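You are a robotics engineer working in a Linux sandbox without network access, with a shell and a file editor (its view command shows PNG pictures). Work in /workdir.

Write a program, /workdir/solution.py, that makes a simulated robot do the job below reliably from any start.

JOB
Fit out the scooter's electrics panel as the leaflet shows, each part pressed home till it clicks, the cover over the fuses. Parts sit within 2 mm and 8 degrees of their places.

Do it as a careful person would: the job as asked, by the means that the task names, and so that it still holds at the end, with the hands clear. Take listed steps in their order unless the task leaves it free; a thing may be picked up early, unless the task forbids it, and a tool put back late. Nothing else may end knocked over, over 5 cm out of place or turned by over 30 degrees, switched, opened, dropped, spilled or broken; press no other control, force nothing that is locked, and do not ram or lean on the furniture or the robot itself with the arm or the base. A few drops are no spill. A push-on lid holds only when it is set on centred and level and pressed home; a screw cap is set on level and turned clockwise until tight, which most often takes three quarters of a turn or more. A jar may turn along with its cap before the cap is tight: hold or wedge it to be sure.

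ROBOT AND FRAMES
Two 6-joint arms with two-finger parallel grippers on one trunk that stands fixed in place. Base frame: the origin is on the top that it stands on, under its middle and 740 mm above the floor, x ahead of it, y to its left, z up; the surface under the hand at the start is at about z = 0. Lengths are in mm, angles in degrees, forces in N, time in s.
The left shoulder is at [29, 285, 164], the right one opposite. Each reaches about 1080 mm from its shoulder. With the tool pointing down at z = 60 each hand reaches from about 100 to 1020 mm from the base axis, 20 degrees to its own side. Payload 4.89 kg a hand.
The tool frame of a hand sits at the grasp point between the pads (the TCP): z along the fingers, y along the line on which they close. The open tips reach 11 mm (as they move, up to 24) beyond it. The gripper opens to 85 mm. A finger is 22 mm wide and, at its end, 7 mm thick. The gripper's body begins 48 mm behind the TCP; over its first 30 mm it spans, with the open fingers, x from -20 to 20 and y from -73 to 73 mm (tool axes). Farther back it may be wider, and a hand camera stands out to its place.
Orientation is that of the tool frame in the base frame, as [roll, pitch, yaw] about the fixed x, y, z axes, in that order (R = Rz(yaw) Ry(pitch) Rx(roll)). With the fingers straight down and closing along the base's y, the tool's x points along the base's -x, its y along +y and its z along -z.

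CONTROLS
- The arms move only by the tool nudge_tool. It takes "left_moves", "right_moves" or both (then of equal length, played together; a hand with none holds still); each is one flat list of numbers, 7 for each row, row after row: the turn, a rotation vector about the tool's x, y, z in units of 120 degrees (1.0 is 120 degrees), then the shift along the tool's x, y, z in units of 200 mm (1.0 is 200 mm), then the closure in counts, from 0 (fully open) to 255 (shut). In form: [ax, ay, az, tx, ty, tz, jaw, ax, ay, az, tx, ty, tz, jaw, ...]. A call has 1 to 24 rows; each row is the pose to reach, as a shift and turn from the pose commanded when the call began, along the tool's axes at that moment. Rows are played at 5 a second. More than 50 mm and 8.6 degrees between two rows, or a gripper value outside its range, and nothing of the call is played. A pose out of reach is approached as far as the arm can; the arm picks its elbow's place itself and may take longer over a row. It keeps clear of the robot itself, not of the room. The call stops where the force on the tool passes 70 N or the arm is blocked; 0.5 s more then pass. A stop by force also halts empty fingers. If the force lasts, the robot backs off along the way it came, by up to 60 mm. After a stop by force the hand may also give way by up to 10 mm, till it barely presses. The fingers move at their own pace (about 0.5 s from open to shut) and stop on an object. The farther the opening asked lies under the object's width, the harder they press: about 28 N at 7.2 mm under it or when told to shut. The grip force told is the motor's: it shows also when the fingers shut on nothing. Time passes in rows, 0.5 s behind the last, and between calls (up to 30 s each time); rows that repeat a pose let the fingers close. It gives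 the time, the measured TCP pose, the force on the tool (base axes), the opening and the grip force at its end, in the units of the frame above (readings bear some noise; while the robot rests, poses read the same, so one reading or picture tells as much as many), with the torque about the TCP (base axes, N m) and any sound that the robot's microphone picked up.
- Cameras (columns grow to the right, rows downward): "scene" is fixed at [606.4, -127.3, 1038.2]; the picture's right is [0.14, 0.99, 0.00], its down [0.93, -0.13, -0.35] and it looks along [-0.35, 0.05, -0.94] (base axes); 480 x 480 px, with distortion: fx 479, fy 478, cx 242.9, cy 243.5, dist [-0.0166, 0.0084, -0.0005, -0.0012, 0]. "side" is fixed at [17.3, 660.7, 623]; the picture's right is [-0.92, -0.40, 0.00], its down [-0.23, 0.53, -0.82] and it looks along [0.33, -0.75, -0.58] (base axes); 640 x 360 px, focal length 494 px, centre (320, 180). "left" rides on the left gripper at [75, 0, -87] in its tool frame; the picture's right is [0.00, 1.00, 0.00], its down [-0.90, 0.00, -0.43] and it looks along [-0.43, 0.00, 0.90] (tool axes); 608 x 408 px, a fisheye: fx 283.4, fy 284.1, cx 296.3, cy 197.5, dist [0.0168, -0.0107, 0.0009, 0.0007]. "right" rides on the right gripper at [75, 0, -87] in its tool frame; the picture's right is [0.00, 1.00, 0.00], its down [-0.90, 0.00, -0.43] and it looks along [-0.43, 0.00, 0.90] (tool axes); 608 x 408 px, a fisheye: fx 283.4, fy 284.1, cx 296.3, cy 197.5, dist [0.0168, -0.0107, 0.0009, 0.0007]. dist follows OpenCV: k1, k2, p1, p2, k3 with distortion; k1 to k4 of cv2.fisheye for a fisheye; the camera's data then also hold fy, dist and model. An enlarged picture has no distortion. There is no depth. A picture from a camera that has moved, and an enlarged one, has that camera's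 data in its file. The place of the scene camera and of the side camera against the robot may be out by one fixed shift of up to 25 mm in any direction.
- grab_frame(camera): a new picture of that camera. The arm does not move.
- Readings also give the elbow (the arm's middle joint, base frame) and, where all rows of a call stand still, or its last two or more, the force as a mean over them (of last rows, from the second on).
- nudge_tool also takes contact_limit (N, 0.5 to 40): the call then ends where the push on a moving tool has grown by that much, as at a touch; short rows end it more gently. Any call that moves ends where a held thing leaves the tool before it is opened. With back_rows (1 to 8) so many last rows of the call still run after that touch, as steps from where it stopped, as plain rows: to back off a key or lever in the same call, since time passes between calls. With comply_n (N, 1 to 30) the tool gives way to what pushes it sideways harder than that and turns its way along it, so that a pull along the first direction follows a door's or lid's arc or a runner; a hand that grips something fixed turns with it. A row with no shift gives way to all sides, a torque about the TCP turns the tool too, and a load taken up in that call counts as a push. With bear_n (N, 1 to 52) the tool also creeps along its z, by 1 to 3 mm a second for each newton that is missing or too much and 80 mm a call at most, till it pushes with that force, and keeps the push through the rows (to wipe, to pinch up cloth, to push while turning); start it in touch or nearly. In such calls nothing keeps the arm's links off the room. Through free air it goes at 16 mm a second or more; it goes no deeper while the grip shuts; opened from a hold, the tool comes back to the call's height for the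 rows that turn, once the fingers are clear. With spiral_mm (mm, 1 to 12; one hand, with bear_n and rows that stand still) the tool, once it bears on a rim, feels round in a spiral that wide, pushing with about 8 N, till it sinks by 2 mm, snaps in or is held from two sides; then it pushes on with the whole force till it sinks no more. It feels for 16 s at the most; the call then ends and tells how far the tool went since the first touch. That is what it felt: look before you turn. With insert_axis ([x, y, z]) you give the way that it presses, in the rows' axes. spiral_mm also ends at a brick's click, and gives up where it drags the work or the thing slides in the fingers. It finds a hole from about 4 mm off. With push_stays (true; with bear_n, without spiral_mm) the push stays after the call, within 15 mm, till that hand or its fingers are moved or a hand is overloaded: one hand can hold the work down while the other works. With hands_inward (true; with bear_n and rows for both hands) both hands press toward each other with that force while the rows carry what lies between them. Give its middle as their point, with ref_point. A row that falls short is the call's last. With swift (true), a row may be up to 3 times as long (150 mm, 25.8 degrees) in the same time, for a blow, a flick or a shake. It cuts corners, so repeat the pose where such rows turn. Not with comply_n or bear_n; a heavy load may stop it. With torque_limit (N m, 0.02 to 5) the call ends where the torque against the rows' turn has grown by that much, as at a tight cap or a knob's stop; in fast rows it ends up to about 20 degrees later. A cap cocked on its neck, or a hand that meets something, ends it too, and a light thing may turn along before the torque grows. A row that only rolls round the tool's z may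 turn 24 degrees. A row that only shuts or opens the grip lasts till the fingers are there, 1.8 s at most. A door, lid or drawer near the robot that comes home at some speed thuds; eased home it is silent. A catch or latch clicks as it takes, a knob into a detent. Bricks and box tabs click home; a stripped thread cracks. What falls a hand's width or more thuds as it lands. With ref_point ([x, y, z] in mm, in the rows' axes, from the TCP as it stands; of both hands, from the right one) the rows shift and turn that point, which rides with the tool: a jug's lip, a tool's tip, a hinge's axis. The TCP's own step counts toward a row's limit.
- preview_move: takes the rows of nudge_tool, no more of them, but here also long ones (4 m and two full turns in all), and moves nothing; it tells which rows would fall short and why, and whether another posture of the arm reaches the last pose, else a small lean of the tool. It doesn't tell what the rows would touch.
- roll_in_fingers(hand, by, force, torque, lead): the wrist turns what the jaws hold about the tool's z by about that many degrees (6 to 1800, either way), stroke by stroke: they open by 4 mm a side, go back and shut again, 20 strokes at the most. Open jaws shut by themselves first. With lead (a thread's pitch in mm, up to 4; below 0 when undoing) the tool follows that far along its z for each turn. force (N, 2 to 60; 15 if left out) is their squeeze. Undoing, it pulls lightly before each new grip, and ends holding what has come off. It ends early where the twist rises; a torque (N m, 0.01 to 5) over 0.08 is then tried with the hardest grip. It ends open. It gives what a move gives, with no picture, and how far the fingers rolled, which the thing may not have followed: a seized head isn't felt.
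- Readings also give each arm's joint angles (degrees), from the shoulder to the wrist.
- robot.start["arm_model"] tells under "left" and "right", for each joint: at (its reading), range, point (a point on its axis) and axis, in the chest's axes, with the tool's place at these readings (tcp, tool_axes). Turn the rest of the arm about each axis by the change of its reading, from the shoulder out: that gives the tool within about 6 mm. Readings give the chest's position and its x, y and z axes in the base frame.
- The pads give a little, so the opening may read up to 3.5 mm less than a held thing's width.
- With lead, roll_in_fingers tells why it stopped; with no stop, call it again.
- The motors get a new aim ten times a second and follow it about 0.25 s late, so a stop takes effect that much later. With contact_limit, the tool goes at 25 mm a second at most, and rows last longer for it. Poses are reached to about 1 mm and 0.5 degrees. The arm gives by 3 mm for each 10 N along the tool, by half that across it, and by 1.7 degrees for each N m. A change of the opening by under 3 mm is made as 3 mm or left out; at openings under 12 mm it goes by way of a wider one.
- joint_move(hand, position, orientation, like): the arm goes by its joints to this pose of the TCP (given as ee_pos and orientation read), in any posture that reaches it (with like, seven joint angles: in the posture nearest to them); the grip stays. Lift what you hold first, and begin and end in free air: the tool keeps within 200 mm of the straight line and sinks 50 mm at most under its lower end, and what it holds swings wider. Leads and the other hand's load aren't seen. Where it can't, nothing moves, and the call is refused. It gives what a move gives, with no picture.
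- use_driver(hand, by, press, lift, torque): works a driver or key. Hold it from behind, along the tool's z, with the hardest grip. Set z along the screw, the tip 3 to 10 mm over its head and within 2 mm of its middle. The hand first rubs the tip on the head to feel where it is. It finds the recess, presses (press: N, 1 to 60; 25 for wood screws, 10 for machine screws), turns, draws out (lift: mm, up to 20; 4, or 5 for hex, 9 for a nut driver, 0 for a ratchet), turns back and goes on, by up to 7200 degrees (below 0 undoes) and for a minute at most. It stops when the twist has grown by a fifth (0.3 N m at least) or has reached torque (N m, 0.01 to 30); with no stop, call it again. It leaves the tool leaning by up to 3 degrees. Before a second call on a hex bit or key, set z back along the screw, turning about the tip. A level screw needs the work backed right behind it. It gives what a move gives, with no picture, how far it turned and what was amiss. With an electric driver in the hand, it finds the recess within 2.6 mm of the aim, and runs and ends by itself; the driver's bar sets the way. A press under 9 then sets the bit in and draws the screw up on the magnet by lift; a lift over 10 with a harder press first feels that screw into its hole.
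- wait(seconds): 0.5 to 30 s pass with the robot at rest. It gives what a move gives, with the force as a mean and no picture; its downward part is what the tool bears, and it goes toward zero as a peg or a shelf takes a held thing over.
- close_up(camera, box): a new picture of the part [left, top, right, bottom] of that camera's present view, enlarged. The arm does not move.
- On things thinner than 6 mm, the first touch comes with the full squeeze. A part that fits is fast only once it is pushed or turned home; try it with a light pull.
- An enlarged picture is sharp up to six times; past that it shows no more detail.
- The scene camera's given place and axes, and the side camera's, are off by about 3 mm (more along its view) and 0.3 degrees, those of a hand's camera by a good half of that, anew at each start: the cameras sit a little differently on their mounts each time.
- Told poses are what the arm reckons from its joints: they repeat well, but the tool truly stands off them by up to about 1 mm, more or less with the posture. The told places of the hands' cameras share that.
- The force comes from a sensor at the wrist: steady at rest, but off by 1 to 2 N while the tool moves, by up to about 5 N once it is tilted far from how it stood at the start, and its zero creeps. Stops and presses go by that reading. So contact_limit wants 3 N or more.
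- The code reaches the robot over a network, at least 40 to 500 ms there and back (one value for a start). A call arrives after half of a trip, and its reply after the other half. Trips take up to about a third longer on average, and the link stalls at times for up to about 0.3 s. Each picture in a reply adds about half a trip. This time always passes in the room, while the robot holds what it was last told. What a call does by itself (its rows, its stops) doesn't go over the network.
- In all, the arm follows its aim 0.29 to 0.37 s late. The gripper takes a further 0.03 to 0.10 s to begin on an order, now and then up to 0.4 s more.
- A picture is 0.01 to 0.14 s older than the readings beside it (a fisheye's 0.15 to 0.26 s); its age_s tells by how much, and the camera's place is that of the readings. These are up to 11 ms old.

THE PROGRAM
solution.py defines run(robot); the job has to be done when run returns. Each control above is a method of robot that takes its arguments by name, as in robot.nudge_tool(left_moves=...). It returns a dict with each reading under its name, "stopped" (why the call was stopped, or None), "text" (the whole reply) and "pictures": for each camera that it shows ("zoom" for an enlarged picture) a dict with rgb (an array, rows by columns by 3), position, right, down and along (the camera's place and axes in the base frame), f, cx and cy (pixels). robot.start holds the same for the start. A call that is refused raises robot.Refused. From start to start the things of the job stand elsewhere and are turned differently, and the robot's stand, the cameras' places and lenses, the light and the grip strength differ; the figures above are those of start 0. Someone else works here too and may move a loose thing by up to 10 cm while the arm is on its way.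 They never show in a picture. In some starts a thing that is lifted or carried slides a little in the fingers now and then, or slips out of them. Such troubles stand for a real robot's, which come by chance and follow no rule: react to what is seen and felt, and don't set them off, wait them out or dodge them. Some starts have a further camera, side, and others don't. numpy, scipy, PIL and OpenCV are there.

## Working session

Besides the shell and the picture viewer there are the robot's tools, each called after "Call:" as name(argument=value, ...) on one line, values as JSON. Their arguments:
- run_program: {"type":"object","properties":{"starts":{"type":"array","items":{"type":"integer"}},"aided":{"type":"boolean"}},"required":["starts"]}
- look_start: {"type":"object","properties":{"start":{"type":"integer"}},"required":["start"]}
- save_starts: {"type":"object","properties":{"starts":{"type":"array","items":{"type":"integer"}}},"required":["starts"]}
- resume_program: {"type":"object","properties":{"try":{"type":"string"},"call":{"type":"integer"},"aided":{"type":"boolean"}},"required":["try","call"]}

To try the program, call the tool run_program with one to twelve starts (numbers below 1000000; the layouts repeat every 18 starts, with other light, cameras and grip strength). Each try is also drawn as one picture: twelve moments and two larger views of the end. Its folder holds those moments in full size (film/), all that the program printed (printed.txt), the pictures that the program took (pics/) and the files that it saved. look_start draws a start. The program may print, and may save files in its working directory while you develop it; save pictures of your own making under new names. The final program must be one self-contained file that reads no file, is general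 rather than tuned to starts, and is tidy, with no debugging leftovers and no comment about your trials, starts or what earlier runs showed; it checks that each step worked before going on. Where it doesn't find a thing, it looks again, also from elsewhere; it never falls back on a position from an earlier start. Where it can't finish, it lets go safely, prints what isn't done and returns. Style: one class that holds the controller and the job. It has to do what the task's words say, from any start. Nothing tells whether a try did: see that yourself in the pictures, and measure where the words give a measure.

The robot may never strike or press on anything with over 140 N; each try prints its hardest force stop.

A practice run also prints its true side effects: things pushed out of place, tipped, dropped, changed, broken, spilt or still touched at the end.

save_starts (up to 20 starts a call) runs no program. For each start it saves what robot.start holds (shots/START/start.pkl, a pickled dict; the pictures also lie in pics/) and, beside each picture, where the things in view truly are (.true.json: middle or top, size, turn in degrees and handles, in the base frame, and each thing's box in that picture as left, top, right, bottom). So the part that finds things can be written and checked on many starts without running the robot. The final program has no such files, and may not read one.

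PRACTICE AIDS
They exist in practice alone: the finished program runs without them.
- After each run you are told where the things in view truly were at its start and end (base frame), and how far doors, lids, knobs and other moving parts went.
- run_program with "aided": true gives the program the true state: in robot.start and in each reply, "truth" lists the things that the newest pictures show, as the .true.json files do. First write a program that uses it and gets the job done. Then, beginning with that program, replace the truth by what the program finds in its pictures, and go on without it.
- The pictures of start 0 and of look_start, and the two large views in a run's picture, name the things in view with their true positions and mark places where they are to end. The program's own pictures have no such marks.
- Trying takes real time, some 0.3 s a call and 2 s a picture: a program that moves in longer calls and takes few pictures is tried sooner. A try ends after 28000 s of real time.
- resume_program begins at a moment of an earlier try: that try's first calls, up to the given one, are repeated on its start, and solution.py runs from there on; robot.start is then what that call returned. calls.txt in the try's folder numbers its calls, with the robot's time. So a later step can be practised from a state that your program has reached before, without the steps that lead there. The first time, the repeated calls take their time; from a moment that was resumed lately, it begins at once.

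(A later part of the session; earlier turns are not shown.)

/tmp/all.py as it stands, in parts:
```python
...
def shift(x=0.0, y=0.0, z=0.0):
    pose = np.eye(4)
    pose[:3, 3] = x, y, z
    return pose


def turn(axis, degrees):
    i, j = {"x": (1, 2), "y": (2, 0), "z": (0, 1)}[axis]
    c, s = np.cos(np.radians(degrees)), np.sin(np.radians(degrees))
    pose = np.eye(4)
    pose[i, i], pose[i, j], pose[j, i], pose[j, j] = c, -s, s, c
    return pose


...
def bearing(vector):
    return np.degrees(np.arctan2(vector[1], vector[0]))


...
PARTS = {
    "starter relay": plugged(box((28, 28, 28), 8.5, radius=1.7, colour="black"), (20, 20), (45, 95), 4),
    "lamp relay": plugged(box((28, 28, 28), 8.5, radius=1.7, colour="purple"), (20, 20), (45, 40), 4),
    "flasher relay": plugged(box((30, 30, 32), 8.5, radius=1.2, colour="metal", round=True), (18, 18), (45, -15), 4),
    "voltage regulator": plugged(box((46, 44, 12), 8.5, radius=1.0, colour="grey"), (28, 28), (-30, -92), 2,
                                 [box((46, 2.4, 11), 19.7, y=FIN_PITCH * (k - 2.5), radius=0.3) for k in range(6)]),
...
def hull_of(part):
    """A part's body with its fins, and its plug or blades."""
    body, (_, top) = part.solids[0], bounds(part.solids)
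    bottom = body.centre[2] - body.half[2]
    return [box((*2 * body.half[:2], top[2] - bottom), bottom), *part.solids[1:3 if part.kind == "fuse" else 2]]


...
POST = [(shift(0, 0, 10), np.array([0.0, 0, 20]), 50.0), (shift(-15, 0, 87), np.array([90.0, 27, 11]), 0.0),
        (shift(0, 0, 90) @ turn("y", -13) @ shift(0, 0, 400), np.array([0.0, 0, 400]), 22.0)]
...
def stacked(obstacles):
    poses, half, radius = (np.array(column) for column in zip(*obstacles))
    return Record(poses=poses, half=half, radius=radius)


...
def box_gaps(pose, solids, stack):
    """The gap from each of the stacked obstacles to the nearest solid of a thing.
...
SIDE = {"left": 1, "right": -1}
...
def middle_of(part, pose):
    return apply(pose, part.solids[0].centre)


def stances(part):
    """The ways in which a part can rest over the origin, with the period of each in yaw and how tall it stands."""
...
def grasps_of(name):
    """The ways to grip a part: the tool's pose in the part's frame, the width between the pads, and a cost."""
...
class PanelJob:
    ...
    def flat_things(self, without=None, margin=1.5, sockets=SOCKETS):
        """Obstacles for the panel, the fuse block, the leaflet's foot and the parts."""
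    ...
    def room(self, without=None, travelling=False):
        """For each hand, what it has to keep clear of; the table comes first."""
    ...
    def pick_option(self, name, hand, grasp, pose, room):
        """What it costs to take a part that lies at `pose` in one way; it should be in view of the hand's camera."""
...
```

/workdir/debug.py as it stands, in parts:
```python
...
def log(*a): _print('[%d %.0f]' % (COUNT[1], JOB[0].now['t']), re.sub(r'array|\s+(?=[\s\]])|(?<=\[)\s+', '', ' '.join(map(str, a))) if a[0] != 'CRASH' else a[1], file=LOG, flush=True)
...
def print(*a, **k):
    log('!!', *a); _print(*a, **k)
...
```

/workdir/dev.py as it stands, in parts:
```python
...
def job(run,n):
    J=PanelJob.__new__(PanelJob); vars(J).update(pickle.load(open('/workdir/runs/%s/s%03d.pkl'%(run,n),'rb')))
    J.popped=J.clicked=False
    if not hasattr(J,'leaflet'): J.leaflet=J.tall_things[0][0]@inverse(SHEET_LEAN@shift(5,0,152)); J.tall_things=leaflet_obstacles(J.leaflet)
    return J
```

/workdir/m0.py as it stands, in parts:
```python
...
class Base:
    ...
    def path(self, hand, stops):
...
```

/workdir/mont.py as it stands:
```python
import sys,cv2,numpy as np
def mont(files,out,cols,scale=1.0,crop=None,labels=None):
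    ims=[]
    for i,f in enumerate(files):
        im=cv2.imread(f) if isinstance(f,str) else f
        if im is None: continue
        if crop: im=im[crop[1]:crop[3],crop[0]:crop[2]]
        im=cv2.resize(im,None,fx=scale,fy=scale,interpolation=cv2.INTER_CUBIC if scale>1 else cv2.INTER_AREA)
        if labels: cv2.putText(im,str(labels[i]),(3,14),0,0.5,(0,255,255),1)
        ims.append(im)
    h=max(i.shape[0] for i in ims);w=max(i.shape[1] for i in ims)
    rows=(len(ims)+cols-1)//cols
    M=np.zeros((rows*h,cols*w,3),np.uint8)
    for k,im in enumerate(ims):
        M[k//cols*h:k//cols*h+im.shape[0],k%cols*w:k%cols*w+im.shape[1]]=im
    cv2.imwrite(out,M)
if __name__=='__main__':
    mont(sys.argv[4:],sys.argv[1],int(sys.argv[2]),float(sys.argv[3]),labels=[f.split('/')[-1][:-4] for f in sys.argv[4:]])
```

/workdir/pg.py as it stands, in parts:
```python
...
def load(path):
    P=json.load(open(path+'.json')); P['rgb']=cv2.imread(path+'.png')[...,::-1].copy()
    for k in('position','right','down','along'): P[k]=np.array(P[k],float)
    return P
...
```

```bash
cd /workdir && R=runs/025_start435; python mont.py v/m1.png 4 0.75 $R/d107_at* $R/d115_hold* $R/d118_hold* $R/d119_panel* $R/d133_hold* $R/d134_panel* $R/d145_hold* $R/d146_panel*; sed -n 168,200p $R/log.txt | grep -v "^\[[0-9 ]*\]  \[" | cut -c1-200; sed -n 281,378p $R/log.txt | grep -v "panel off" | cut -c1-120 | awk 'NR<30 || NR>82'
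```

```text
[264 431] panel off [0.56 0.42 -0.96] 0.27
[265 434] press to [355.43 188.96 71.9] F [-0.5 0.5 -0.5]
[270 442] PRESSED lamp relay False
[272 444] !! lamp relay: it does not click home
[274 450] hold [0.88 0.07 -0.45] [-0. -0.03 0.01] score 0.86 share 0.81 tilt 27 camera top
[276 457]  reply stopped in row 21 (left hand): the force on the tool changed by as much as was asked; the commanded pose now lies on the row's line, as far along as the tool got []
[278 460] laid lamp relay [450. 200. 0.]
[281 464] identify False [450. 200.] 24 [('lamp relay', 0.02)] (([459.7, 196.5, 0.]), 1.0, 1.0)
[281 464] !! lamp relay: it is not where it was
[281 464] FIND lamp relay
[284 466] identify True [451. 176.] 19 [('lamp relay', 0.88)] (([450.7, 198.7, 14.]), -0.0, 1.0)
[286 469] identify True [451. 176.] 24 [('lamp relay', 0.79)] (([450.9, 198.3, 14.]), 0.0, 1.0)
[286 469] inspected lamp relay [0.48 0.24]
[286 469] PLAN lamp relay ('left', 'direct', 'tilt', 45, 'camera', 'top', 'w', 28.0, 'slack', 13, 0.9) 0.7s
[290 480] track [450.15 198.78 14.] moved [0.96 0.05] score 0.81 edges 0.65 up [0. 1. 0.]
[296 490] shut 28.0 29.5 F [0.4 0.4 2.6]
[298 491] hold [-0.35 -0.45 0.4] [0.06 0.45 -0.06] score 0.86 share 0.65 tilt 45 camera top
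[301 500] hold [-0.98 -0.08 -0.3] [0.02 -0.23 -0.03] score 0.83 share 0.64 tilt 45 camera low
[302 500] panel off [0.52 1.43 0.1] 0.15
[304 504] press to [355.1 156.92 58.46] F [0.6 0.1 1.7]
[307 509]  reply None ['heard: snap']
[308 510] PRESSED lamp relay True
[311 514] SEAT lamp relay True score 0.91 share 0.81 off [-0.34 -1.88 -0.19]
[314 520] identify True [189. 304.] 26 [('flasher relay', 0.87), ('diode pack', 0.57)] (([213.5, 308.7, 15.]), 0.0, 1.0)
[455 799] PLAN diode pack ('left', 'direct', 'tilt', 30, 'camera', 'top', 'w', 22.0, 'slack', 13, 1.9) 0.2s
[458 805] track [325.23 420.04 8.] moved [0.19 0.43] score 0.95 edges 0.94 up [-1. 0. -0.]
[464 815] shut 22.0 29.3 F [0.1 0.2 1.3]
[466 816] hold [-0.2 -0.15 0.78] [-0.02 0.14 0.03] score 0.92 share 0.81 tilt 30 camera top
[469 825] hold [-2.91 -0.13 3.96] [-0.02 -0.68 0.03] score 0.84 share 0.78 tilt 60 camera low
[473 831] press to [250.56 94.67 56.17] F [0.7 0.3 -0.5]
[474 832]  [250.1 94.6 63.7] F [0.5 1.2 6.6] op 22.0
[475 834]  [249.8 94.7 63.5] F [1.2 -0.4 22.4] op 22.0
[476 835]  [250.2 94.6 63.8] F [1.5 0.4 3.5] op 22.0
[476 835] PRESSED diode pack False
[479 838] hold [-0.29 -0.06 0.04] [0. -0.22 -0.] score 0.82 share 0.78 tilt 59 camera low
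[483 844] press to [249.12 94.59 56.06] F [0.7 0.3 -0.8]
[484 845]  [249.3 94.4 63.6] F [0.6 0.6 9.5] op 22.0
[485 847]  [249. 94.4 63.4] F [0.6 -0.4 22.1] op 22.0
[486 848]  [249.4 94.3 63.7] F [2.3 0. 3.3] op 22.0
[486 848] PRESSED diode pack False
[489 851] hold [0.02 -0.07 1.01] [0.01 0.32 -0.01] score 0.83 share 0.78 tilt 59 camera low
[493 856] press to [251.26 94.69 56.17] F [0.9 -0.2 -0.6]
[494 858]  [251.2 95.3 63.9] F [0.9 0.3 5.7] op 22.0
[495 860]  [250.8 95.3 63.6] F [1. -1.1 21.6] op 22.0
[496 861]  [251.2 95.3 63.9] F [0.8 0.7 2.7] op 22.0
[496 861] PRESSED diode pack False
[499 864] hold [0.06 -0.52 -0.77] [-0.01 -0.23 0.01] score 0.82 share 0.78 tilt 60 camera low
[503 869] press to [250.57 96.62 56.08] F [0.5 -0.2 -0.6]
[504 871]  [251. 96.8 63.6] F [0.6 0.5 6.6] op 22.0
[505 873]  [250.5 96.8 63.4] F [1. -0.1 22.1] op 22.0
[506 874]  [251. 96.8 63.7] F [2.2 0.5 3.7] op 22.0
[506 874] PRESSED diode pack False
[509 877] hold [-0.16 -0.24 0.29] [0. 0.09 -0.01] score 0.81 share 0.77 tilt 60 camera low
[590 983]  [254.8 95.2 56.6] F [1.2 0.3 4.] op 22.0
[590 983] PRESSED diode pack True
[593 986] SEAT diode pack True score 0.73 share 0.80 off [0.4 -0.44 0.73]
```

View /workdir/v/m1.png

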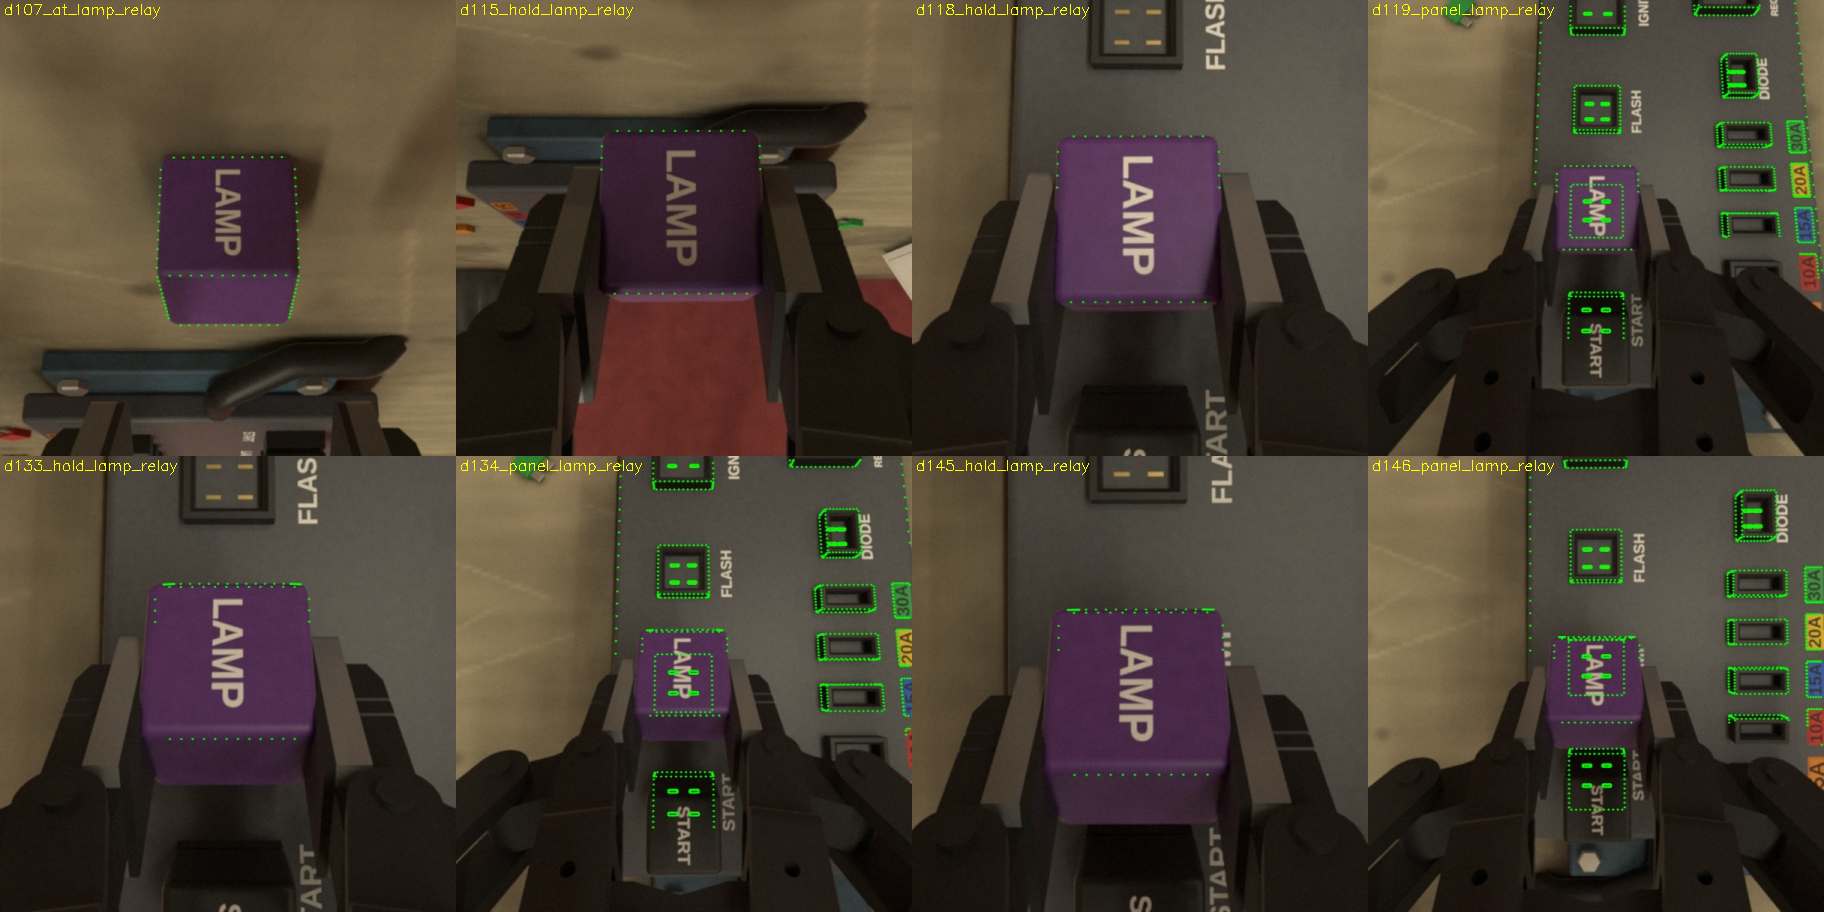

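```bash
cd /workdir && R=runs/025_start435; python mont.py v/m1.png 4 0.75 $R/d458_at* $R/d466_hold* $R/d469_hold* $R/d479_hold*; cat src/c_fit.py
```

```text
# ---------------------------------------------------------------- fitting models to pictures


def edges_of(solid):
    """Rows of: a point on an edge's core line, its direction, and the normals of the two faces that meet there."""
    if not hasattr(solid, "edges"):
        core, axes, rows = solid.half - solid.radius, np.eye(3), []
        if solid.round:
            for angle, up in itertools.product(np.arange(0, 360, 9.0), (-axes[2], axes[2])):
                out, along = turn("z", angle)[:3, :2].T
                rows.append((out * core[0] + up * core[2], along, out, up))
        else:
            for k, a, b in itertools.product(range(3), (-1, 1), (-1, 1)):
                first, second = a * axes[k - 1], b * axes[k - 2]
                count = int(3.5 * np.sqrt(core[k])) if core[k] > 0.5 else 0
                for share in (np.arange(count) * 2 + 1 - count) / max(count, 1):
                    rows.append(((first + second + share * axes[k]) * core, axes[k], first, second))
        solid.edges = np.array(rows)
    return solid.edges


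def pad_lines(opening):
    """A solid that is nothing but the sharp edges of the two pads, as the hand's camera sees them."""
    tip, x, rows = tip_reach(opening), PAD_WIDTH / 2 - 0.15, []
    back = tip - PAD_LENGTH + 0.3
    for side in (-1, 1):
        inner, outer = side * opening / 2, side * (opening / 2 + PAD_THICKNESS)
        lines = [((a, y, back), (a, y, tip - 5)) for a, y in ((x, inner), (x, outer), (-x, inner))]
        lines += [((x, inner, z), (x, outer, z)) for z in (back, tip - 3.4)] + [((-6, inner, tip), (6, inner, tip))]
        for start, end in np.array(lines):
            rows += [(point, unit(end - start), (0, 0, -1), (0, 0, 1)) for point in np.linspace(start, end, 12)[1:-1]]
    solid = box((0, 0, 0))
    solid.edges = np.array(rows)
    return solid


def hidden(points, eye, obstacles, margin=0.0):
    """Tells which points have an obstacle, grown by `margin`, between them and the eye."""
    if not obstacles:
        return np.zeros(len(points), bool)
    stack = stacked(obstacles)
    half = (stack.half + stack.radius[:, None] + margin)[:, None]
    start = (points[None] - stack.poses[:, None, :3, 3]) @ stack.poses[:, :3, :3]
    way = (eye - points) @ stack.poses[:, :3, :3] + 1e-9
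    near, far = (-np.sign(way) * half - start) / way, (np.sign(way) * half - start) / way
    return (np.maximum(near.max(axis=2), 0) < np.minimum(far.min(axis=2), 1)).any(axis=0)


def cores(solids):
    """Obstacles that lie just inside the solids."""
    obstacles = []
    for solid in solids:
        half = solid.half - 0.3 * solid.radius - 0.1
        if solid.round:
            obstacles += [(shift(*solid.centre) @ turn("z", angle), half * [0.97, 0.24, 1], 0.0)
                          for angle in np.arange(0, 180, 22.5)]
        elif half.min() > 0 and not solid.hollow:
            obstacles.append((shift(*solid.centre), half, 0.0))
    return obstacles


def outline(view, solids, pose, blinds=()):
    """The visible edges of a thing: points, their pixels, normals in the picture and weights."""
    eye, pieces = apply(inverse(pose), view.pose[:3, 3]), []
    for solid in solids:
        rows = edges_of(solid)
        if solid.round:
            towards = eye - solid.centre
            aside = np.degrees(np.arccos(min(1.0, solid.half[0] / np.hypot(*towards[:2]))))
            core = solid.half - solid.radius
            frames = [turn("z", bearing(towards) + side * aside)[:3, :3] @ np.diag([1, -side, 1]) for side in (-1, 1)]
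            flanks = [(f @ [core[0], 0, z], f[:, 2], f @ [0.7, 0.7, 0], f @ [0.7, -0.7, 0])
                      for f in frames for z in np.linspace(-core[2], core[2], 16)]
            rows = np.concatenate([rows, np.array(flanks)])
        points, along, first, second = rows[:, 0] + solid.centre, rows[:, 1], rows[:, 2], rows[:, 3]
        rays = unit(eye - points)
        facing = np.array([(rays * first).sum(axis=1), (rays * second).sum(axis=1)])
        rim = facing.min(axis=0) <= 0
        across = unit(np.cross(along, rays))
        across *= np.copysign(1, (across * (first + second)).sum(axis=1, keepdims=True))
        points = points + solid.radius * np.where(rim[:, None], across, unit(first + second))
        weights = np.where(rim, 1.0, 0.5 * np.clip(facing.min(axis=0) * 4, 0, 1))
        pieces.append(np.column_stack([points, along, across, weights])[facing.max(axis=0) > 0])
    rows = np.vstack(pieces)
    rows = rows[~hidden(rows[:, :3], eye, cores(solids))]
    points, along, across = apply(pose, rows[:, :3]), rows[:, 3:6] @ pose[:3, :3].T, rows[:, 6:9] @ pose[:3, :3].T
    pixels = project(view, points)
    step = project(view, points + along) - pixels
    normals = unit(step[:, ::-1] * [1, -1])
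    normals *= np.sign(((project(view, points + across) - pixels) * normals).sum(axis=1, keepdims=True))
    keep = in_picture(view, pixels) & ~hidden(points, view.pose[:3, 3], [*view.blinds, *blinds], 1.5)
    return Record(points=points[keep], pixels=pixels[keep], normals=normals[keep], weights=rows[keep, 9],
                  share=keep.mean() if len(keep) else 0.0)


def blurred(image, pixels):
    return cv2.GaussianBlur(image.astype(np.float32), (0, 0), pixels)


def tones_of(rgb):
    """A picture as logarithms of brightness, redness and blueness, in which shadows change only the first."""
    red, green, blue = np.log(rgb).transpose(2, 0, 1)
    return np.dstack([(red + green + blue) / 3, red - green, blue - green])


def tones(view):
    if not hasattr(view, "tones"):
        view.tones = tones_of(blurred(view.rgb, 0.8) + 12)
    return view.tones


def scale_at(view, point):
    """Pixels to the millimetre."""
    return view.focal[0] / np.linalg.norm(np.asarray(point) - view.pose[:3, 3])


def edge_peaks(view, edges, reach):
    """Offsets (pixels) and strengths of the picture's edges within `reach` pixels across each model edge."""
    offsets = np.arange(-int(reach) - 3, int(reach) + 4.0)
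    along = edges.normals[:, ::-1] * [1, -1]
    spots = (edges.pixels[:, None, None] + offsets[:, None, None] * edges.normals[:, None, None]
             + np.array([-2.0, 0, 2])[:, None] * along[:, None, None])
    profile = sample(tones(view), spots).mean(axis=2)
    contrast = np.linalg.norm((profile[:, 3:-1] - profile[:, 1:-3]) * [1, 1.5, 1.5], axis=2)
    # An edge is placed by plain brightness, since logarithms would pull it toward its dark side.
    slope = np.linalg.norm((profile[:, 2:] - profile[:, :-2]) * [1, 1.5, 1.5], axis=2) * np.exp(profile[:, 1:-1, 0])
    before, here, after = slope[:, :-2], slope[:, 1:-1], slope[:, 2:]
    fine = 0.5 * (before - after) / np.minimum(before - 2 * here + after, -1e-6)
    strength = np.where((here > before) & (here >= after), contrast ** 2 / (contrast ** 2 + 0.06 ** 2), 0)
    return offsets[2:-2] + np.clip(fine, -0.5, 0.5), strength


def edge_clues(view, edges, axes, reach):
    """For each edge point: its place, its weight, how it moves in the picture along `axes`, and the picture's edges."""
    slide = [((project(view, edges.points + axis) - edges.pixels) * edges.normals).sum(axis=1) for axis in axes.T]
    return edges.points, edges.weights, np.transpose(slide), *edge_peaks(view, edges, reach)


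def fit(views, solids, pose, spread, axes=DOWN, blinds=(), reach=3.0):
    """Moves a thing till its edges lie on those in the pictures, from up to `reach` off.

    `spread` tells how far it may shift along and turn about `axes`. Gives the pose, a score from 0 to 1 and the share
    of the edges that is in view.
    """
    pivot, axes, spread = apply(pose, solids[0].centre), axes[:3, :3], np.array(spread, float) + 1e-4
    scale, moved = np.mean([scale_at(view, pivot) for view in views]), np.zeros(6)
    finest = max(1.0, 0.25 * scale)
    for width in np.geomspace(max(0.6 * reach * scale, finest), finest, 4):
        outlines = [outline(view, solids, pose, blinds) for view in views]
        clues = [edge_clues(view, edges, axes, 2.5 * width) for view, edges in zip(views, outlines)]
        points, weights, slide, offsets, strength = (np.concatenate(column) for column in zip(*clues))
        if len(points) < 12:
            return Record(pose=pose, score=0.0, share=0.0)
        effect, step = np.hstack([slide, np.radians(np.cross((points - pivot) @ axes, slide))]), np.zeros(6)
        for _ in range(6):
            pull = strength * np.exp(-0.5 * ((offsets - (effect @ step)[:, None]) / width) ** 2)
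            total = pull.sum(axis=1) + 1e-9
            weighted = effect.T * weights * total / (total + 0.3) / (2 * width) ** 2
            step = np.linalg.solve(weighted @ effect + np.diag(spread ** -2.0),
                                   weighted @ ((pull * offsets).sum(axis=1) / total) - moved / spread ** 2)
        moved += step
        pose = shift(*axes @ step[:3]) @ about(pivot, spin(axes @ step[3:])) @ pose
        pivot = pivot + axes @ step[:3]
    return Record(pose=pose, score=np.average(pull.max(axis=1), weights=weights + 1e-9),
                  share=np.mean([edges.share for edges in outlines]))


def edge_field(view, blur):
    """Blurred edge strength by direction: the picture's saturated structure tensor (xx, xy, yy)."""
    slopes = [cv2.Sobel(tones(view), cv2.CV_32F, *order) * np.float32([0.25, 0.37, 0.37]) for order in ((1, 0), (0, 1))]
    field = np.dstack([(slopes[i] * slopes[j]).sum(axis=2) for i, j in ((0, 0), (0, 1), (1, 1))])
    return blurred(field / (field[..., :1] + field[..., 2:] + 0.12 ** 2), blur)


def offsets_within(radius, step, flat=True):
    """A grid of shifts in a level disc, or in a ball."""
    span = np.arange(-(radius // step), radius // step + 1) * step
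    grid = np.array(list(itertools.product(span, span, [0] if flat else span)))
    return grid[np.linalg.norm(grid, axis=1) <= radius]


def resting_places(body, middle, radius, step, supports):
    """Shifts in a ball that leave a body's middle where it may be when the body rests on the supports."""
    shifts = offsets_within(radius, step, flat=False)
    gaps = ball_gaps(np.pad(middle + shifts, ((0, 0), (0, 1))), supports).min(axis=0)
    possible = (gaps > body.half.min() - step - 1) & (gaps < np.linalg.norm(body.half) + step + 6)
    return shifts[possible] if possible.any() else shifts


def sweep(views, solids, poses, radius, step, supports=None):
    """Gives the best place of each pose within `radius`, level or over `supports`; the likeliest comes first."""
    middle = apply(poses[0], solids[0].centre)
    shifts = resting_places(solids[0], middle, radius, step, supports) if supports else offsets_within(radius, step)
    scores, weights = np.zeros((len(poses), len(shifts))), np.zeros((len(poses), 1))
    for view in views:
        field = edge_field(view, max(0.7, 0.55 * step * scale_at(view, middle)))
        slides = project(view, middle + shifts) - project(view, middle)
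        for k, pose in enumerate(poses):
            edges = outline(view, solids, pose)
            x, y = edges.normals.T
            across = np.column_stack([x * x - 0.4 * y * y, 2.8 * x * y, y * y - 0.4 * x * x]) * edges.weights[:, None]
            scores[k] += np.einsum("spk,pk->s", sample(field, edges.pixels + slides[:, None]), across)
            weights[k] += edges.weights.sum()
    scores /= np.maximum(weights, 12)
    return [shift(*shifts[scores[k].argmax()]) @ poses[k] for k in np.argsort(-scores.max(axis=1))]
```

View /workdir/v/m1.png

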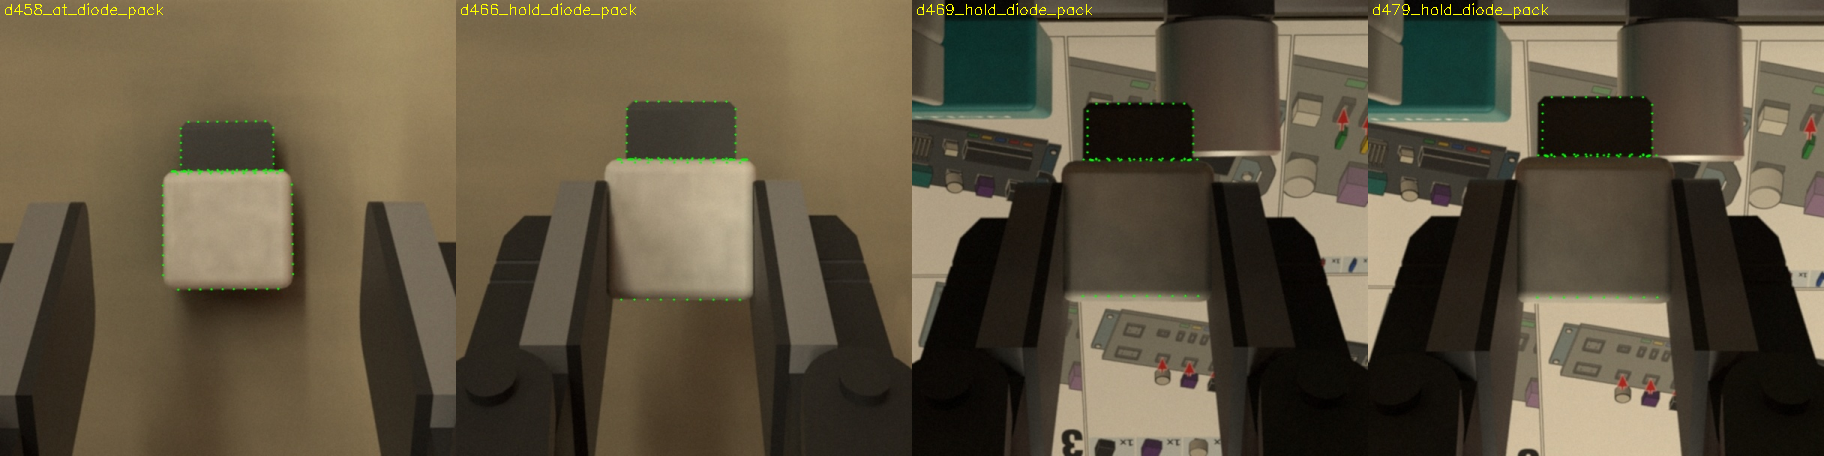

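```bash
cd /workdir && export OMP_NUM_THREADS=1 && cat > t55.py <<'EOF'
from dev import *
import re,os
for d in sorted(glob.glob('runs/02[0-5]_start*')):
    if not os.path.exists(d+'/log.txt'): continue
    L=open(d+'/log.txt').read().split('\n')
    for i,l in enumerate(L):
        m=re.match(r'\[(\d+) \d+\] !! (.*): it has left the fingers',l)
        if not m: continue
        n,name=int(m[1]),m[2]
        S=sorted(int(os.path.basename(f)[1:-4]) for f in glob.glob(d+'/s[0-9]*.pkl'))
        a=None;b=None
        for k in [k for k in S if k>=n]:
            J=pickle.load(open(d+'/s%03d.pkl'%k,'rb'))
            if a is None:
                hs=[np.array(J['now'][h+'_ee_pos']) for h in SIDE]; a=min(hs,key=lambda p:p[2])
            if name in J['loose']: b=middle_of(PARTS[name],J['loose'][name].pose); break
        print(d[5:],name[:12].ljust(12),a.round(),None if b is None else (b.round(),round(np.linalg.norm((a-b)[:2]))))
EOF
python t55.py
```

```text
022_start300 blue fuse    [466. 320.  75.] (array([493., 251.,   3.]), 74)
022_start300 blue fuse    [455. 294. 106.] (array([453., 305.,   7.]), 12)
022_start300 orange fuse  [199. 107.  84.] (array([213.,  86.,  10.]), 25)
022_start301 flasher rela [430.  55.  81.] (array([425.,  66.,  24.]), 12)
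022_start301 red fuse     [321. 284.  76.] (array([310., 225.,   3.]), 60)
022_start301 red fuse     [453. 119. 123.] (array([480.,  76.,   3.]), 50)
022_start301 orange fuse  [ 171. -158.   85.] (array([ 193., -164.,    3.]), 22)
022_start305 flasher rela [362. 197.  79.] (array([400., 155.,  15.]), 56)
022_start305 yellow fuse  [206. -80.  77.] (array([263., -25.,   3.]), 79)
022_start305 yellow fuse  [ 187. -103.  105.] (array([189., -71.,   3.]), 32)
022_start310 blue fuse    [274. 266.  88.] (array([372., 327.,   3.]), 116)
022_start310 red fuse     [ 501. -214.  107.] (array([ 275., -249.,    3.]), 228)
022_start310 fuse cover   [ 464. -110.  102.] (array([473., -61.,  12.]), 49)
022_start317 green fuse   [450.  19. 182.] (array([ 600., -259.,    3.]), 316)
022_start317 green fuse   [ 575. -249.   90.] (array([ 608., -320.,    3.]), 78)
022_start317 yellow fuse  [ 368. -185.  103.] (array([ 387., -145.,    3.]), 45)
022_start317 yellow fuse  [443. 116. 118.] (array([367.,  95.,  27.]), 79)
022_start317 yellow fuse  [326. 375. 105.] (array([310., 365.,   3.]), 18)
022_start317 orange fuse  [452. 286. 132.] None
023_start401 red fuse     [274. 170.  91.] (array([168.,  91.,  10.]), 133)
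023_start401 red fuse     [278. 301.  78.] (array([337., 266.,   3.]), 69)
023_start403 flasher rela [225. 210. 109.] (array([125., 187.,  15.]), 102)
023_start403 blue fuse    [318.  98.  91.] (array([240., -46.,   3.]), 164)
023_start405 yellow fuse  [175. -38.  98.] (array([200.,  45.,   3.]), 87)
023_start405 orange fuse  [ 420. -302.  106.] (array([ 426., -307.,    3.]), 7)
023_start407 yellow fuse  [276. 122.  91.] (array([301.,  81.,  27.]), 47)
023_start407 yellow fuse  [418. 174. 114.] (array([399.,  97.,   3.]), 79)
023_start407 blue fuse    [274. 147.  91.] (array([218., 119.,  10.]), 62)
023_start407 red fuse     [175.   5. 127.] (array([219., -18.,   3.]), 49)
023_start407 red fuse     [298. -98.  90.] (array([243.,  23.,  27.]), 133)
023_start407 orange fuse  [218.  75. 111.] (array([ 108., -132.,    3.]), 235)
023_start411 yellow fuse  [ 499. -169.  108.] (array([481.,  19.,   3.]), 189)
024_start412 green fuse   [ 460. -107.   80.] (array([ 547., -143.,    3.]), 95)
024_start412 green fuse   [511.  16.  86.] (array([554.,  29.,  11.]), 45)
024_start412 blue fuse    [ 472. -297.  104.] (array([ 471., -294.,    3.]), 4)
024_start412 blue fuse    [254.  57. 114.] (array([  69., -258.,    3.]), 365)
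024_start412 orange fuse  [ 475. -100.  106.] (array([ 478., -100.,   10.]), 3)
024_start412 blue fuse    [200.  49. 106.] (array([196.,  63.,   3.]), 15)
024_start414 diode pack   [489.  56.  90.] (array([521., 225.,  18.]), 172)
024_start414 yellow fuse  [514. -55. 133.] (array([ 523., -148.,    3.]), 93)
024_start414 blue fuse    [325.  -3. 130.] (array([355.,  25.,  27.]), 41)
024_start414 blue fuse    [302. 172. 108.] (array([362., 101.,   3.]), 92)
024_start414 blue fuse    [212.   9.  95.] (array([259.,  36.,   3.]), 54)
024_start415 orange fuse  [ 393. -284.  106.] (array([ 388., -269.,    3.]), 15)
024_start416 yellow fuse  [235.  75.  91.] (array([240.,   0.,  10.]), 75)
024_start416 blue fuse    [226. 144. 126.] (array([258., 162.,   3.]), 38)
024_start417 flasher rela [232. 314.  79.] (array([168., 337.,  16.]), 68)
024_start417 flasher rela [259. 362. 103.] (array([195., 387.,  16.]), 69)
024_start417 yellow fuse  [446. -64. 129.] (array([467.,  27.,   3.]), 94)
024_start417 red fuse     [318. -69.  82.] (array([ 274., -115.,    3.]), 64)
024_start423 ignition uni [ 364. -158.   90.] (array([ 334., -165.,   19.]), 31)
024_start423 orange fuse  [174. -35. 103.] (array([210., -58.,   3.]), 42)
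024_start427 diode pack   [224. 170. 110.] (array([162., 193.,   8.]), 66)
024_start427 yellow fuse  [203. -76. 112.] (array([92., 54.,  3.]), 171)
024_start427 orange fuse  [476.  17. 141.] (array([ 394., -117.,    3.]), 158)
024_start429 red fuse     [325.  21.  90.] (array([266., -29.,   3.]), 77)
024_start431 red fuse     [494. 135. 100.] (array([450.,  66.,   3.]), 82)
024_start431 red fuse     [318. 152. 145.] (array([279., 153.,   3.]), 39)
025_start430 ignition uni [204.  91. 114.] (array([195.,  69.,  19.]), 24)
025_start432 red fuse     [520. -33. 134.] (array([513.,  -5.,   3.]), 29)
025_start432 orange fuse  [ 450. -300.  105.] (array([ 498., -144.,    7.]), 163)
025_start432 orange fuse  [247.  60. 119.] (array([236., 118.,   3.]), 60)
025_start434 green fuse   [486. -60.  94.] (array([548.,  21.,   3.]), 102)
025_start434 orange fuse  [501. -72. 117.] (array([409., -84.,   3.]), 92)
025_start436 starter rela [445. 144. 126.] (array([457., 148.,  14.]), 12)
025_start436 flasher rela [465. 229. 107.] (array([137., 413.,  15.]), 377)
025_start436 blue fuse    [ 522. -221.   85.] (array([ 653., -344.,    3.]), 179)
025_start436 blue fuse    [276.  96.  91.] (array([302.,  -3.,  27.]), 103)
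025_start440 yellow fuse  [445.  -3. 127.] (array([409., -74.,   3.]), 80)
025_start440 blue fuse    [457. 176. 102.] (array([497., 191.,   3.]), 43)
025_start440 blue fuse    [455. 121. 117.] (array([441.,  53.,   3.]), 69)
025_start441 ignition uni [354.  -5.  90.] (array([ 301., -176.,   19.]), 178)
025_start441 green fuse   [ 380. -248.  229.] (array([ 356., -276.,    3.]), 37)
025_start441 yellow fuse  [173. -53.  90.] (array([199., -80.,   3.]), 38)
025_start441 yellow fuse  [ 368. -186.  103.] (array([ 306., -155.,    3.]), 69)
025_start448 flasher rela [513. 352. 127.] (array([486., 417.,  15.]), 71)
025_start448 orange fuse  [492. -75. 106.] (array([496., -73.,  10.]), 4)
```

```bash
cd /workdir && R=runs/025_start432; grep -n "orange" $R/log.txt | cut -c1-190 | grep -v PRESSED; awk '/orange fuse: it has left/{n++} n==1' $R/log.txt | grep -v "panel off" | cut -c1-150 | head -60
```

```text
10:[23 21] identify True [495. -113.] 9 [('orange fuse', 0.89)] (([501.8, -101.8, 2.6]), -0.0, 1.0)
245:[432 787] PLAN orange fuse ('right', 'relay', 'tilt', 0, 'camera', 'top', 'w', 19.1, 'slack', 13, 4.3) 4.3s
250:[444 817] !! orange fuse: it has left the fingers
251:[445 818] FIND orange fuse
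252:[459 844] PINPOINT orange fuse asked [497. -148. 2.] at [497.9 -144. 9.8] panel [138. -74. 10.] up [-0. 0. -1.] score 0.85 edges 0.86 share 1.00 [] 5s
253:[459 844] PLAN orange fuse ('right', 'relay', 'tilt', 30, 'camera', 'low', 'w', 5.2, 'slack', 13, 11.4) 7.0s
259:[475 891] laid orange fuse [418.5 -436.26 9.55]
260:[475 891] PLAN orange fuse ('right', 'direct', 'tilt', 60, 'camera', 'top', 'w', 5.2, 'slack', 13, 2.4) 1.3s
410:[670 1151] !! orange fuse: it does not click home
413:[677 1170] laid orange fuse [213.74 118.5 9.55]
414:[677 1170] PLAN orange fuse ('left', 'direct', 'tilt', 60, 'camera', 'top', 'w', 5.2, 'slack', 13, 2.2) 1.9s
419:[690 1196] !! orange fuse: it has left the fingers
420:[690 1196] FIND orange fuse
421:[694 1199] identify True [236. 118.] 7 [('orange fuse', 0.9)] (([245.9, 126.9, 2.6]), 0.0, 1.0)
425:[697 1199] PLAN orange fuse ('left', 'direct', 'tilt', 45, 'camera', 'top', 'w', 19.1, 'slack', 13, 2.1) 0.6s
438:[721 1241] SEAT orange fuse True score 0.85 share 0.82 off [-0.14 -1.18 -0.75]
[444 817] !! orange fuse: it has left the fingers
[445 818] FIND orange fuse
[459 844] PINPOINT orange fuse asked [497. -148. 2.] at [497.9 -144. 9.8] panel [138. -74. 10.] up [-0. 0. -1.] score 0.85 edges 0.86 share 1.00 [] 5s
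[459 844] PLAN orange fuse ('right', 'relay', 'tilt', 30, 'camera', 'low', 'w', 5.2, 'slack', 13, 11.4) 7.0s
[462 863] track [498.28 -144.13 19.56] moved [0.44 0.17] score 0.90 edges 0.92 up [-0. 0. -1.]
[466 870] shut 5.3 27.6 F [-0.6 0.1 2.2]
[468 872] hold [-0.01 0.25 -0.] [0.04 0.02 0.03] score 0.91 share 0.61 tilt 30 camera low
[471 883] hold [0.65 -0.24 0.46] [0.03 0.01 0.01] score 0.90 share 0.61 tilt 60 camera top
[473 888]  reply stopped in row 12 (right hand): the force on the tool changed by as much as was asked; the commanded pose now lies on the row's line,
[475 891] laid orange fuse [418.5 -436.26 9.55]
[475 891] PLAN orange fuse ('right', 'direct', 'tilt', 60, 'camera', 'top', 'w', 5.2, 'slack', 13, 2.4) 1.3s
[478 900] track [418.31 -436.65 9.55] moved [0.44 0.29] score 0.84 edges 0.91 up [1. 0. -0.]
[483 908] shut 5.3 27.4 F [-1.3 -0.9 1.]
[485 909] hold [0.26 0.13 0.17] [0.01 0.01 0.] score 0.90 share 0.48 tilt 60 camera top
[488 916] hold [-0.16 -0.28 -0.1] [0.01 0. -0.] score 0.98 share 0.48 tilt 30 camera low
[492 921] press to [337.92 25.41 65.64] F [-0.8 0.9 1.4]
[493 923]  [338.3 25.8 72.4] F [-0.9 0.5 5.9] op 5.3
[494 924]  [339.1 26. 69.9] F [1.5 0.1 9.7] op 5.3
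[495 926]  [340.9 25.8 67.6] F [3.9 0.4 12.2] op 5.3
[496 928]  [340.9 25.5 65.9] F [1.4 -1.8 15.8] op 5.3
[497 929]  [341.1 25.3 65.8] F [-2.8 0.3 24.6] op 5.3
[498 931]  [341.1 25.3 62.4] F [-0.5 0.5 25.7] op 5.3
[499 932]  [340.9 25.2 62.5] F [4.2 3. 6.9] op 5.3
[499 932] PRESSED orange fuse False
[502 934] hold [-3.61 -0.62 -2.24] [0.01 0.01 -0.01] score 0.73 share 0.30 tilt 30 camera low
[504 937] press to [340.84 24.79 61.82] F [-0.9 0.4 1.8]
[505 938]  [340.8 24.8 67.5] F [-1.9 0.2 4.9] op 5.3
[506 940]  [341. 24.7 64.9] F [-2.6 0.1 10.9] op 5.3
[507 942]  [341.5 24.8 63.6] F [0. 1.1 15.3] op 5.3
[508 943]  [341.9 24.6 62.5] F [-2.8 -1.7 22.9] op 5.3
[509 945]  [341.6 24.7 61.8] F [-1.4 0.1 28.2] op 5.3
[510 946]  [340.9 24.9 59.9] F [-6.4 0.1 31.3] op 5.3
[511 948]  [340.4 24.8 59.4] F [-6.5 -1.1 38.4] op 5.3
[512 949]  [340. 24.6 59.4] F [2.1 5.4 9.7] op 5.3
[512 949] PRESSED orange fuse False
[515 952] hold [-3.38 0.59 -2.25] [-0.01 -0.02 0.01] score 0.62 share 0.38 tilt 30 camera low
[519 957] press to [340.87 25.23 58.17] F [-1. 0.5 1.7]
[520 958]  [340.9 25.2 64.2] F [-1.1 0. 5.6] op 5.3
[521 960]  [340.7 25.4 61.7] F [-2. -0.5 12.1] op 5.3
[522 961]  [340.4 25.3 59.2] F [-3.5 -1.6 15.1] op 5.3
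[523 963]  [340.4 25.3 59.2] F [-2.8 -2.9 23.] op 5.3
[524 964]  [340.4 25.2 59.2] F [-4.7 -0.7 32.] op 5.3
[525 966]  [340.4 25.2 59.1] F [-4. -2. 40.3] op 5.3
[526 967]  [340.2 25. 59.2] F [2.9 5.2 9.7] op 5.3
[526 967] PRESSED orange fuse False
[529 970] hold [1.68 -0.57 1.2] [0.01 -0.01 -0.01] score 0.73 share 0.29 tilt 30 camera low
[533 974] press to [340.97 23.9 60.] F [-0.9 0.3 1.7]
[534 976]  [341. 24.5 65.3] F [-2.4 2. 4.8] op 5.3
[535 977]  [340.8 24.7 62.5] F [-2.3 0.1 9.2] op 5.3
[536 979]  [340.9 24.6 60.9] F [-3.1 -0.8 14.4] op 5.3
[537 981]  [340.6 24.8 59.2] F [-3.9 1.4 17.4] op 5.3
[538 982]  [340.6 24.9 59.2] F [-3.1 -2.3 26.2] op 5.3
[539 984]  [340.6 24.8 59.1] F [-5.5 -0.9 35.] op 5.3
[540 985]  [340.6 24.8 59.1] F [-4.2 -2.3 43.2] op 5.3
[541 986]  [340.2 24.6 59.2] F [5. 5.7 8.1] op 5.3
[541 986] PRESSED orange fuse False
[544 989] hold [0.07 -0.15 0.06] [0. -0.02 -0.] score 0.70 share 0.27 tilt 30 camera low
[548 994] press to [340.95 25.59 60.13] F [-1. 0.4 1.6]
[549 995]  [340.7 25.4 66.5] F [-3.7 -1.2 6.] op 5.3
[550 997]  [340.4 25.4 62.6] F [-2. -0.7 8.7] op 5.3
```

```bash
cd /workdir && export OMP_NUM_THREADS=1 && cat > t56.py <<'EOF'
from dev import *
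import os
run,name=sys.argv[1],sys.argv[2]
S=sorted(int(os.path.basename(f)[1:-4]) for f in glob.glob('runs/'+run+'/s[0-9]*.pkl'))
for k in S:
    J=job(run,k)
    if J.hold and J.hold.name==name: break
J.hold=None; J.shunned=[]; J.loose={n:v for n,v in J.loose.items() if n!=name}
print(J.edges,J.panel[:3,3],J.leaflet[:3,3],bearing(J.leaflet[:3,0]))
rng=np.random.default_rng(0); part=PARTS[name]
st=min(stances(part),key=lambda s:s.tallness) if part.kind=='fuse' else [s for s in stances(part) if abs(s.pose[2,2])<.1][0]
solid=stacked(J.flat_things(name,0)+J.tall_things+POST+[(shift(*a.shoulder)@shift(z=-85),np.array([0,0,80.]),60.) for a in J.arms.values()])
for x in range(740,-41,-40):
    row=''
    for y in range(660,-621,-40):
        pose=shift(x+rng.uniform(-10,10),y+rng.uniform(-10,10))@turn('z',rng.uniform(0,360))@st.pose
        if box_gaps(pose,hull_of(part),solid).min()<0: row+='#'; continue
        J.loose[name]=Record(pose=pose,score=.9,sure=True); room=J.room(name); ok=False
        for hand in sorted(SIDE,key=lambda h:-SIDE[h]*y):
            for g in grasps_of(name):
                if J.pick_option(name,hand,g,pose,room).cost<np.inf: ok=True; break
            if ok: break
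        row+='.' if ok else 'X'
    print('%4d'%x,row,flush=True)
EOF
(timeout 550 python t56.py 025_start436 "blue fuse" > o1.txt 2>&1 & timeout 550 python t56.py 025_start436 "flasher relay" > o2.txt 2>&1; wait); cat o1.txt o2.txt
```

```text
[np.float64(733.0), np.float64(685.0), np.float64(619.0)] [310.2   29.31  -0.  ] [520.21 140.24   0.  ] -1.0691269181815348
 740 X.XXXXXXXXXXXXXXXXXXXXXXXXXXXXXXX
 700 XX.XXXXX###########X.........XXXX
 660 XX....X.############X.....X.XXXXX
 620 X.....X.###########XX..........XX
 580 ......XXXXXXXXXXXXXX...........XX
 540 ........##XXX#XXXXXX............X
 500 XX......#...X...#.X....X......X.X
 460 X......##.......................X
 420 X.....#.......X.................X
 380 X..........X####X##XX..........XX
 340 ............########X..........XX
 300 X...........########............X
 260 X...........########X####X......X
 220 X............XXXX....####.....XXX
 180 XX...X..X.................X....XX
 140 XXX..X#X.................XXXXXXXX
 100 X.XXX###X....X...X.....X.X###XXXX
  60 XXXXX###XX......##......XX###XXXX
  20 XXXXX###X......X##X......X###XXXX
 -20 XXXXXXXXXX.....####.....X.XXXXXXX
[np.float64(733.0), np.float64(685.0), np.float64(619.0)] [309.79  29.39  -0.  ] [520.21 140.24   0.  ] -1.0691269181815348
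 740 X..XXXXXXXXXX#XX#XXXXXXXXXXXXXXXX
 700 .X....XX###########X.........XXXX
 660 X.......############X..........XX
 620 X.......###########.............X
 580 .......XXXXX#XXXXX#X............X
 540 ........###########.............X
 500 ..........#...####..............X
 460 ................................X
 420 ................................X
 380 ...........##########...........X
 340 ...........#########............X
 300 X...........#########...........X
 260 X...........#############.......X
 220 X.............###.#..####.......X
 180 XX.............................XX
 140 X....X#X..................X#XXXXX
 100 X.XXX###X................X###XXXX
  60 XXXXX###X......X##.......#####XXX
  20 XXXXX###X.......##.......X###XXXX
 -20 XXXXXXXXX......####.......XXXXXXX
```

```bash
cd /workdir && export OMP_NUM_THREADS=1 && sed -e "s/        row+='.' if ok else 'X'/        row+='.' if ok else '-' if not(60<x<700 and -560<y<600) else 'd' if J.plan_drag(name) else 'X'/" t56.py > t57.py && (timeout 3000 python t57.py 025_start436 "blue fuse" > o1.txt 2>&1 & timeout 3000 python t57.py 025_start433 "blue fuse" > o2.txt 2>&1; wait); cat o1.txt o2.txt
```

```text
[np.float64(733.0), np.float64(685.0), np.float64(619.0)] [310.2   29.31  -0.  ] [520.21 140.24   0.  ] -1.0691269181815348
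 740 -.-------------------------------
 700 --.-----###########-.........----
 660 --....d.############d.....d.ddd--
 620 -.....d.###########dd..........--
 580 ......ddXXXXXXXXXXXd...........--
 540 ........##XXX#XXXXXd............-
 500 --......#...d...#.d....d......d.-
 460 -......##.......................-
 420 -.....#.......d.................-
 380 -..........d####X##dd..........--
 340 ............########d..........--
 300 -...........########............-
 260 -...........########d####d......-
 220 -............dddd....####.....d--
 180 --...d..d.................d....--
 140 --d..X#d.................dXXXdd--
 100 -.ddX###X....d...d.....d.d###Xd--
  60 -----###--......##......--###----
  20 -----###-......-##-......-###----
 -20 ----------.....####.....-.-------
[np.float64(787.0), np.float64(583.0), np.float64(697.0)] [360.13 -70.13  -0.  ] [572.92  11.31   0.  ] -2.5055162386537444
 740 -------.-.-############.--.....--
 700 ----.......############.........-
 660 --Xd......d#X##########..........
 620 --X.......dXXXXXXXXXXX...........
 580 --dd.......#########XXd..........
 540 --Xd.......d...d.................
 500 --X.......###....................
 460 --X.d......d#....d.....#.........
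 420 --Xd..........#########..........
 380 --X.d.........##########.........
 340 --dd..........#########..........
 300 --d............#######d#####.....
 260 --d...............d.....###d.....
 220 --ddd.........................d..
 180 --dddd.dd....................d...
 140 --dddXXd.................dXXXdd-.
 100 --XXX###X........d.....d.d###Xd--
  60 -----###--......##......--###----
  20 -----###-......-##-......-###----
 -20 ----------..-..####.....-.---.---
```

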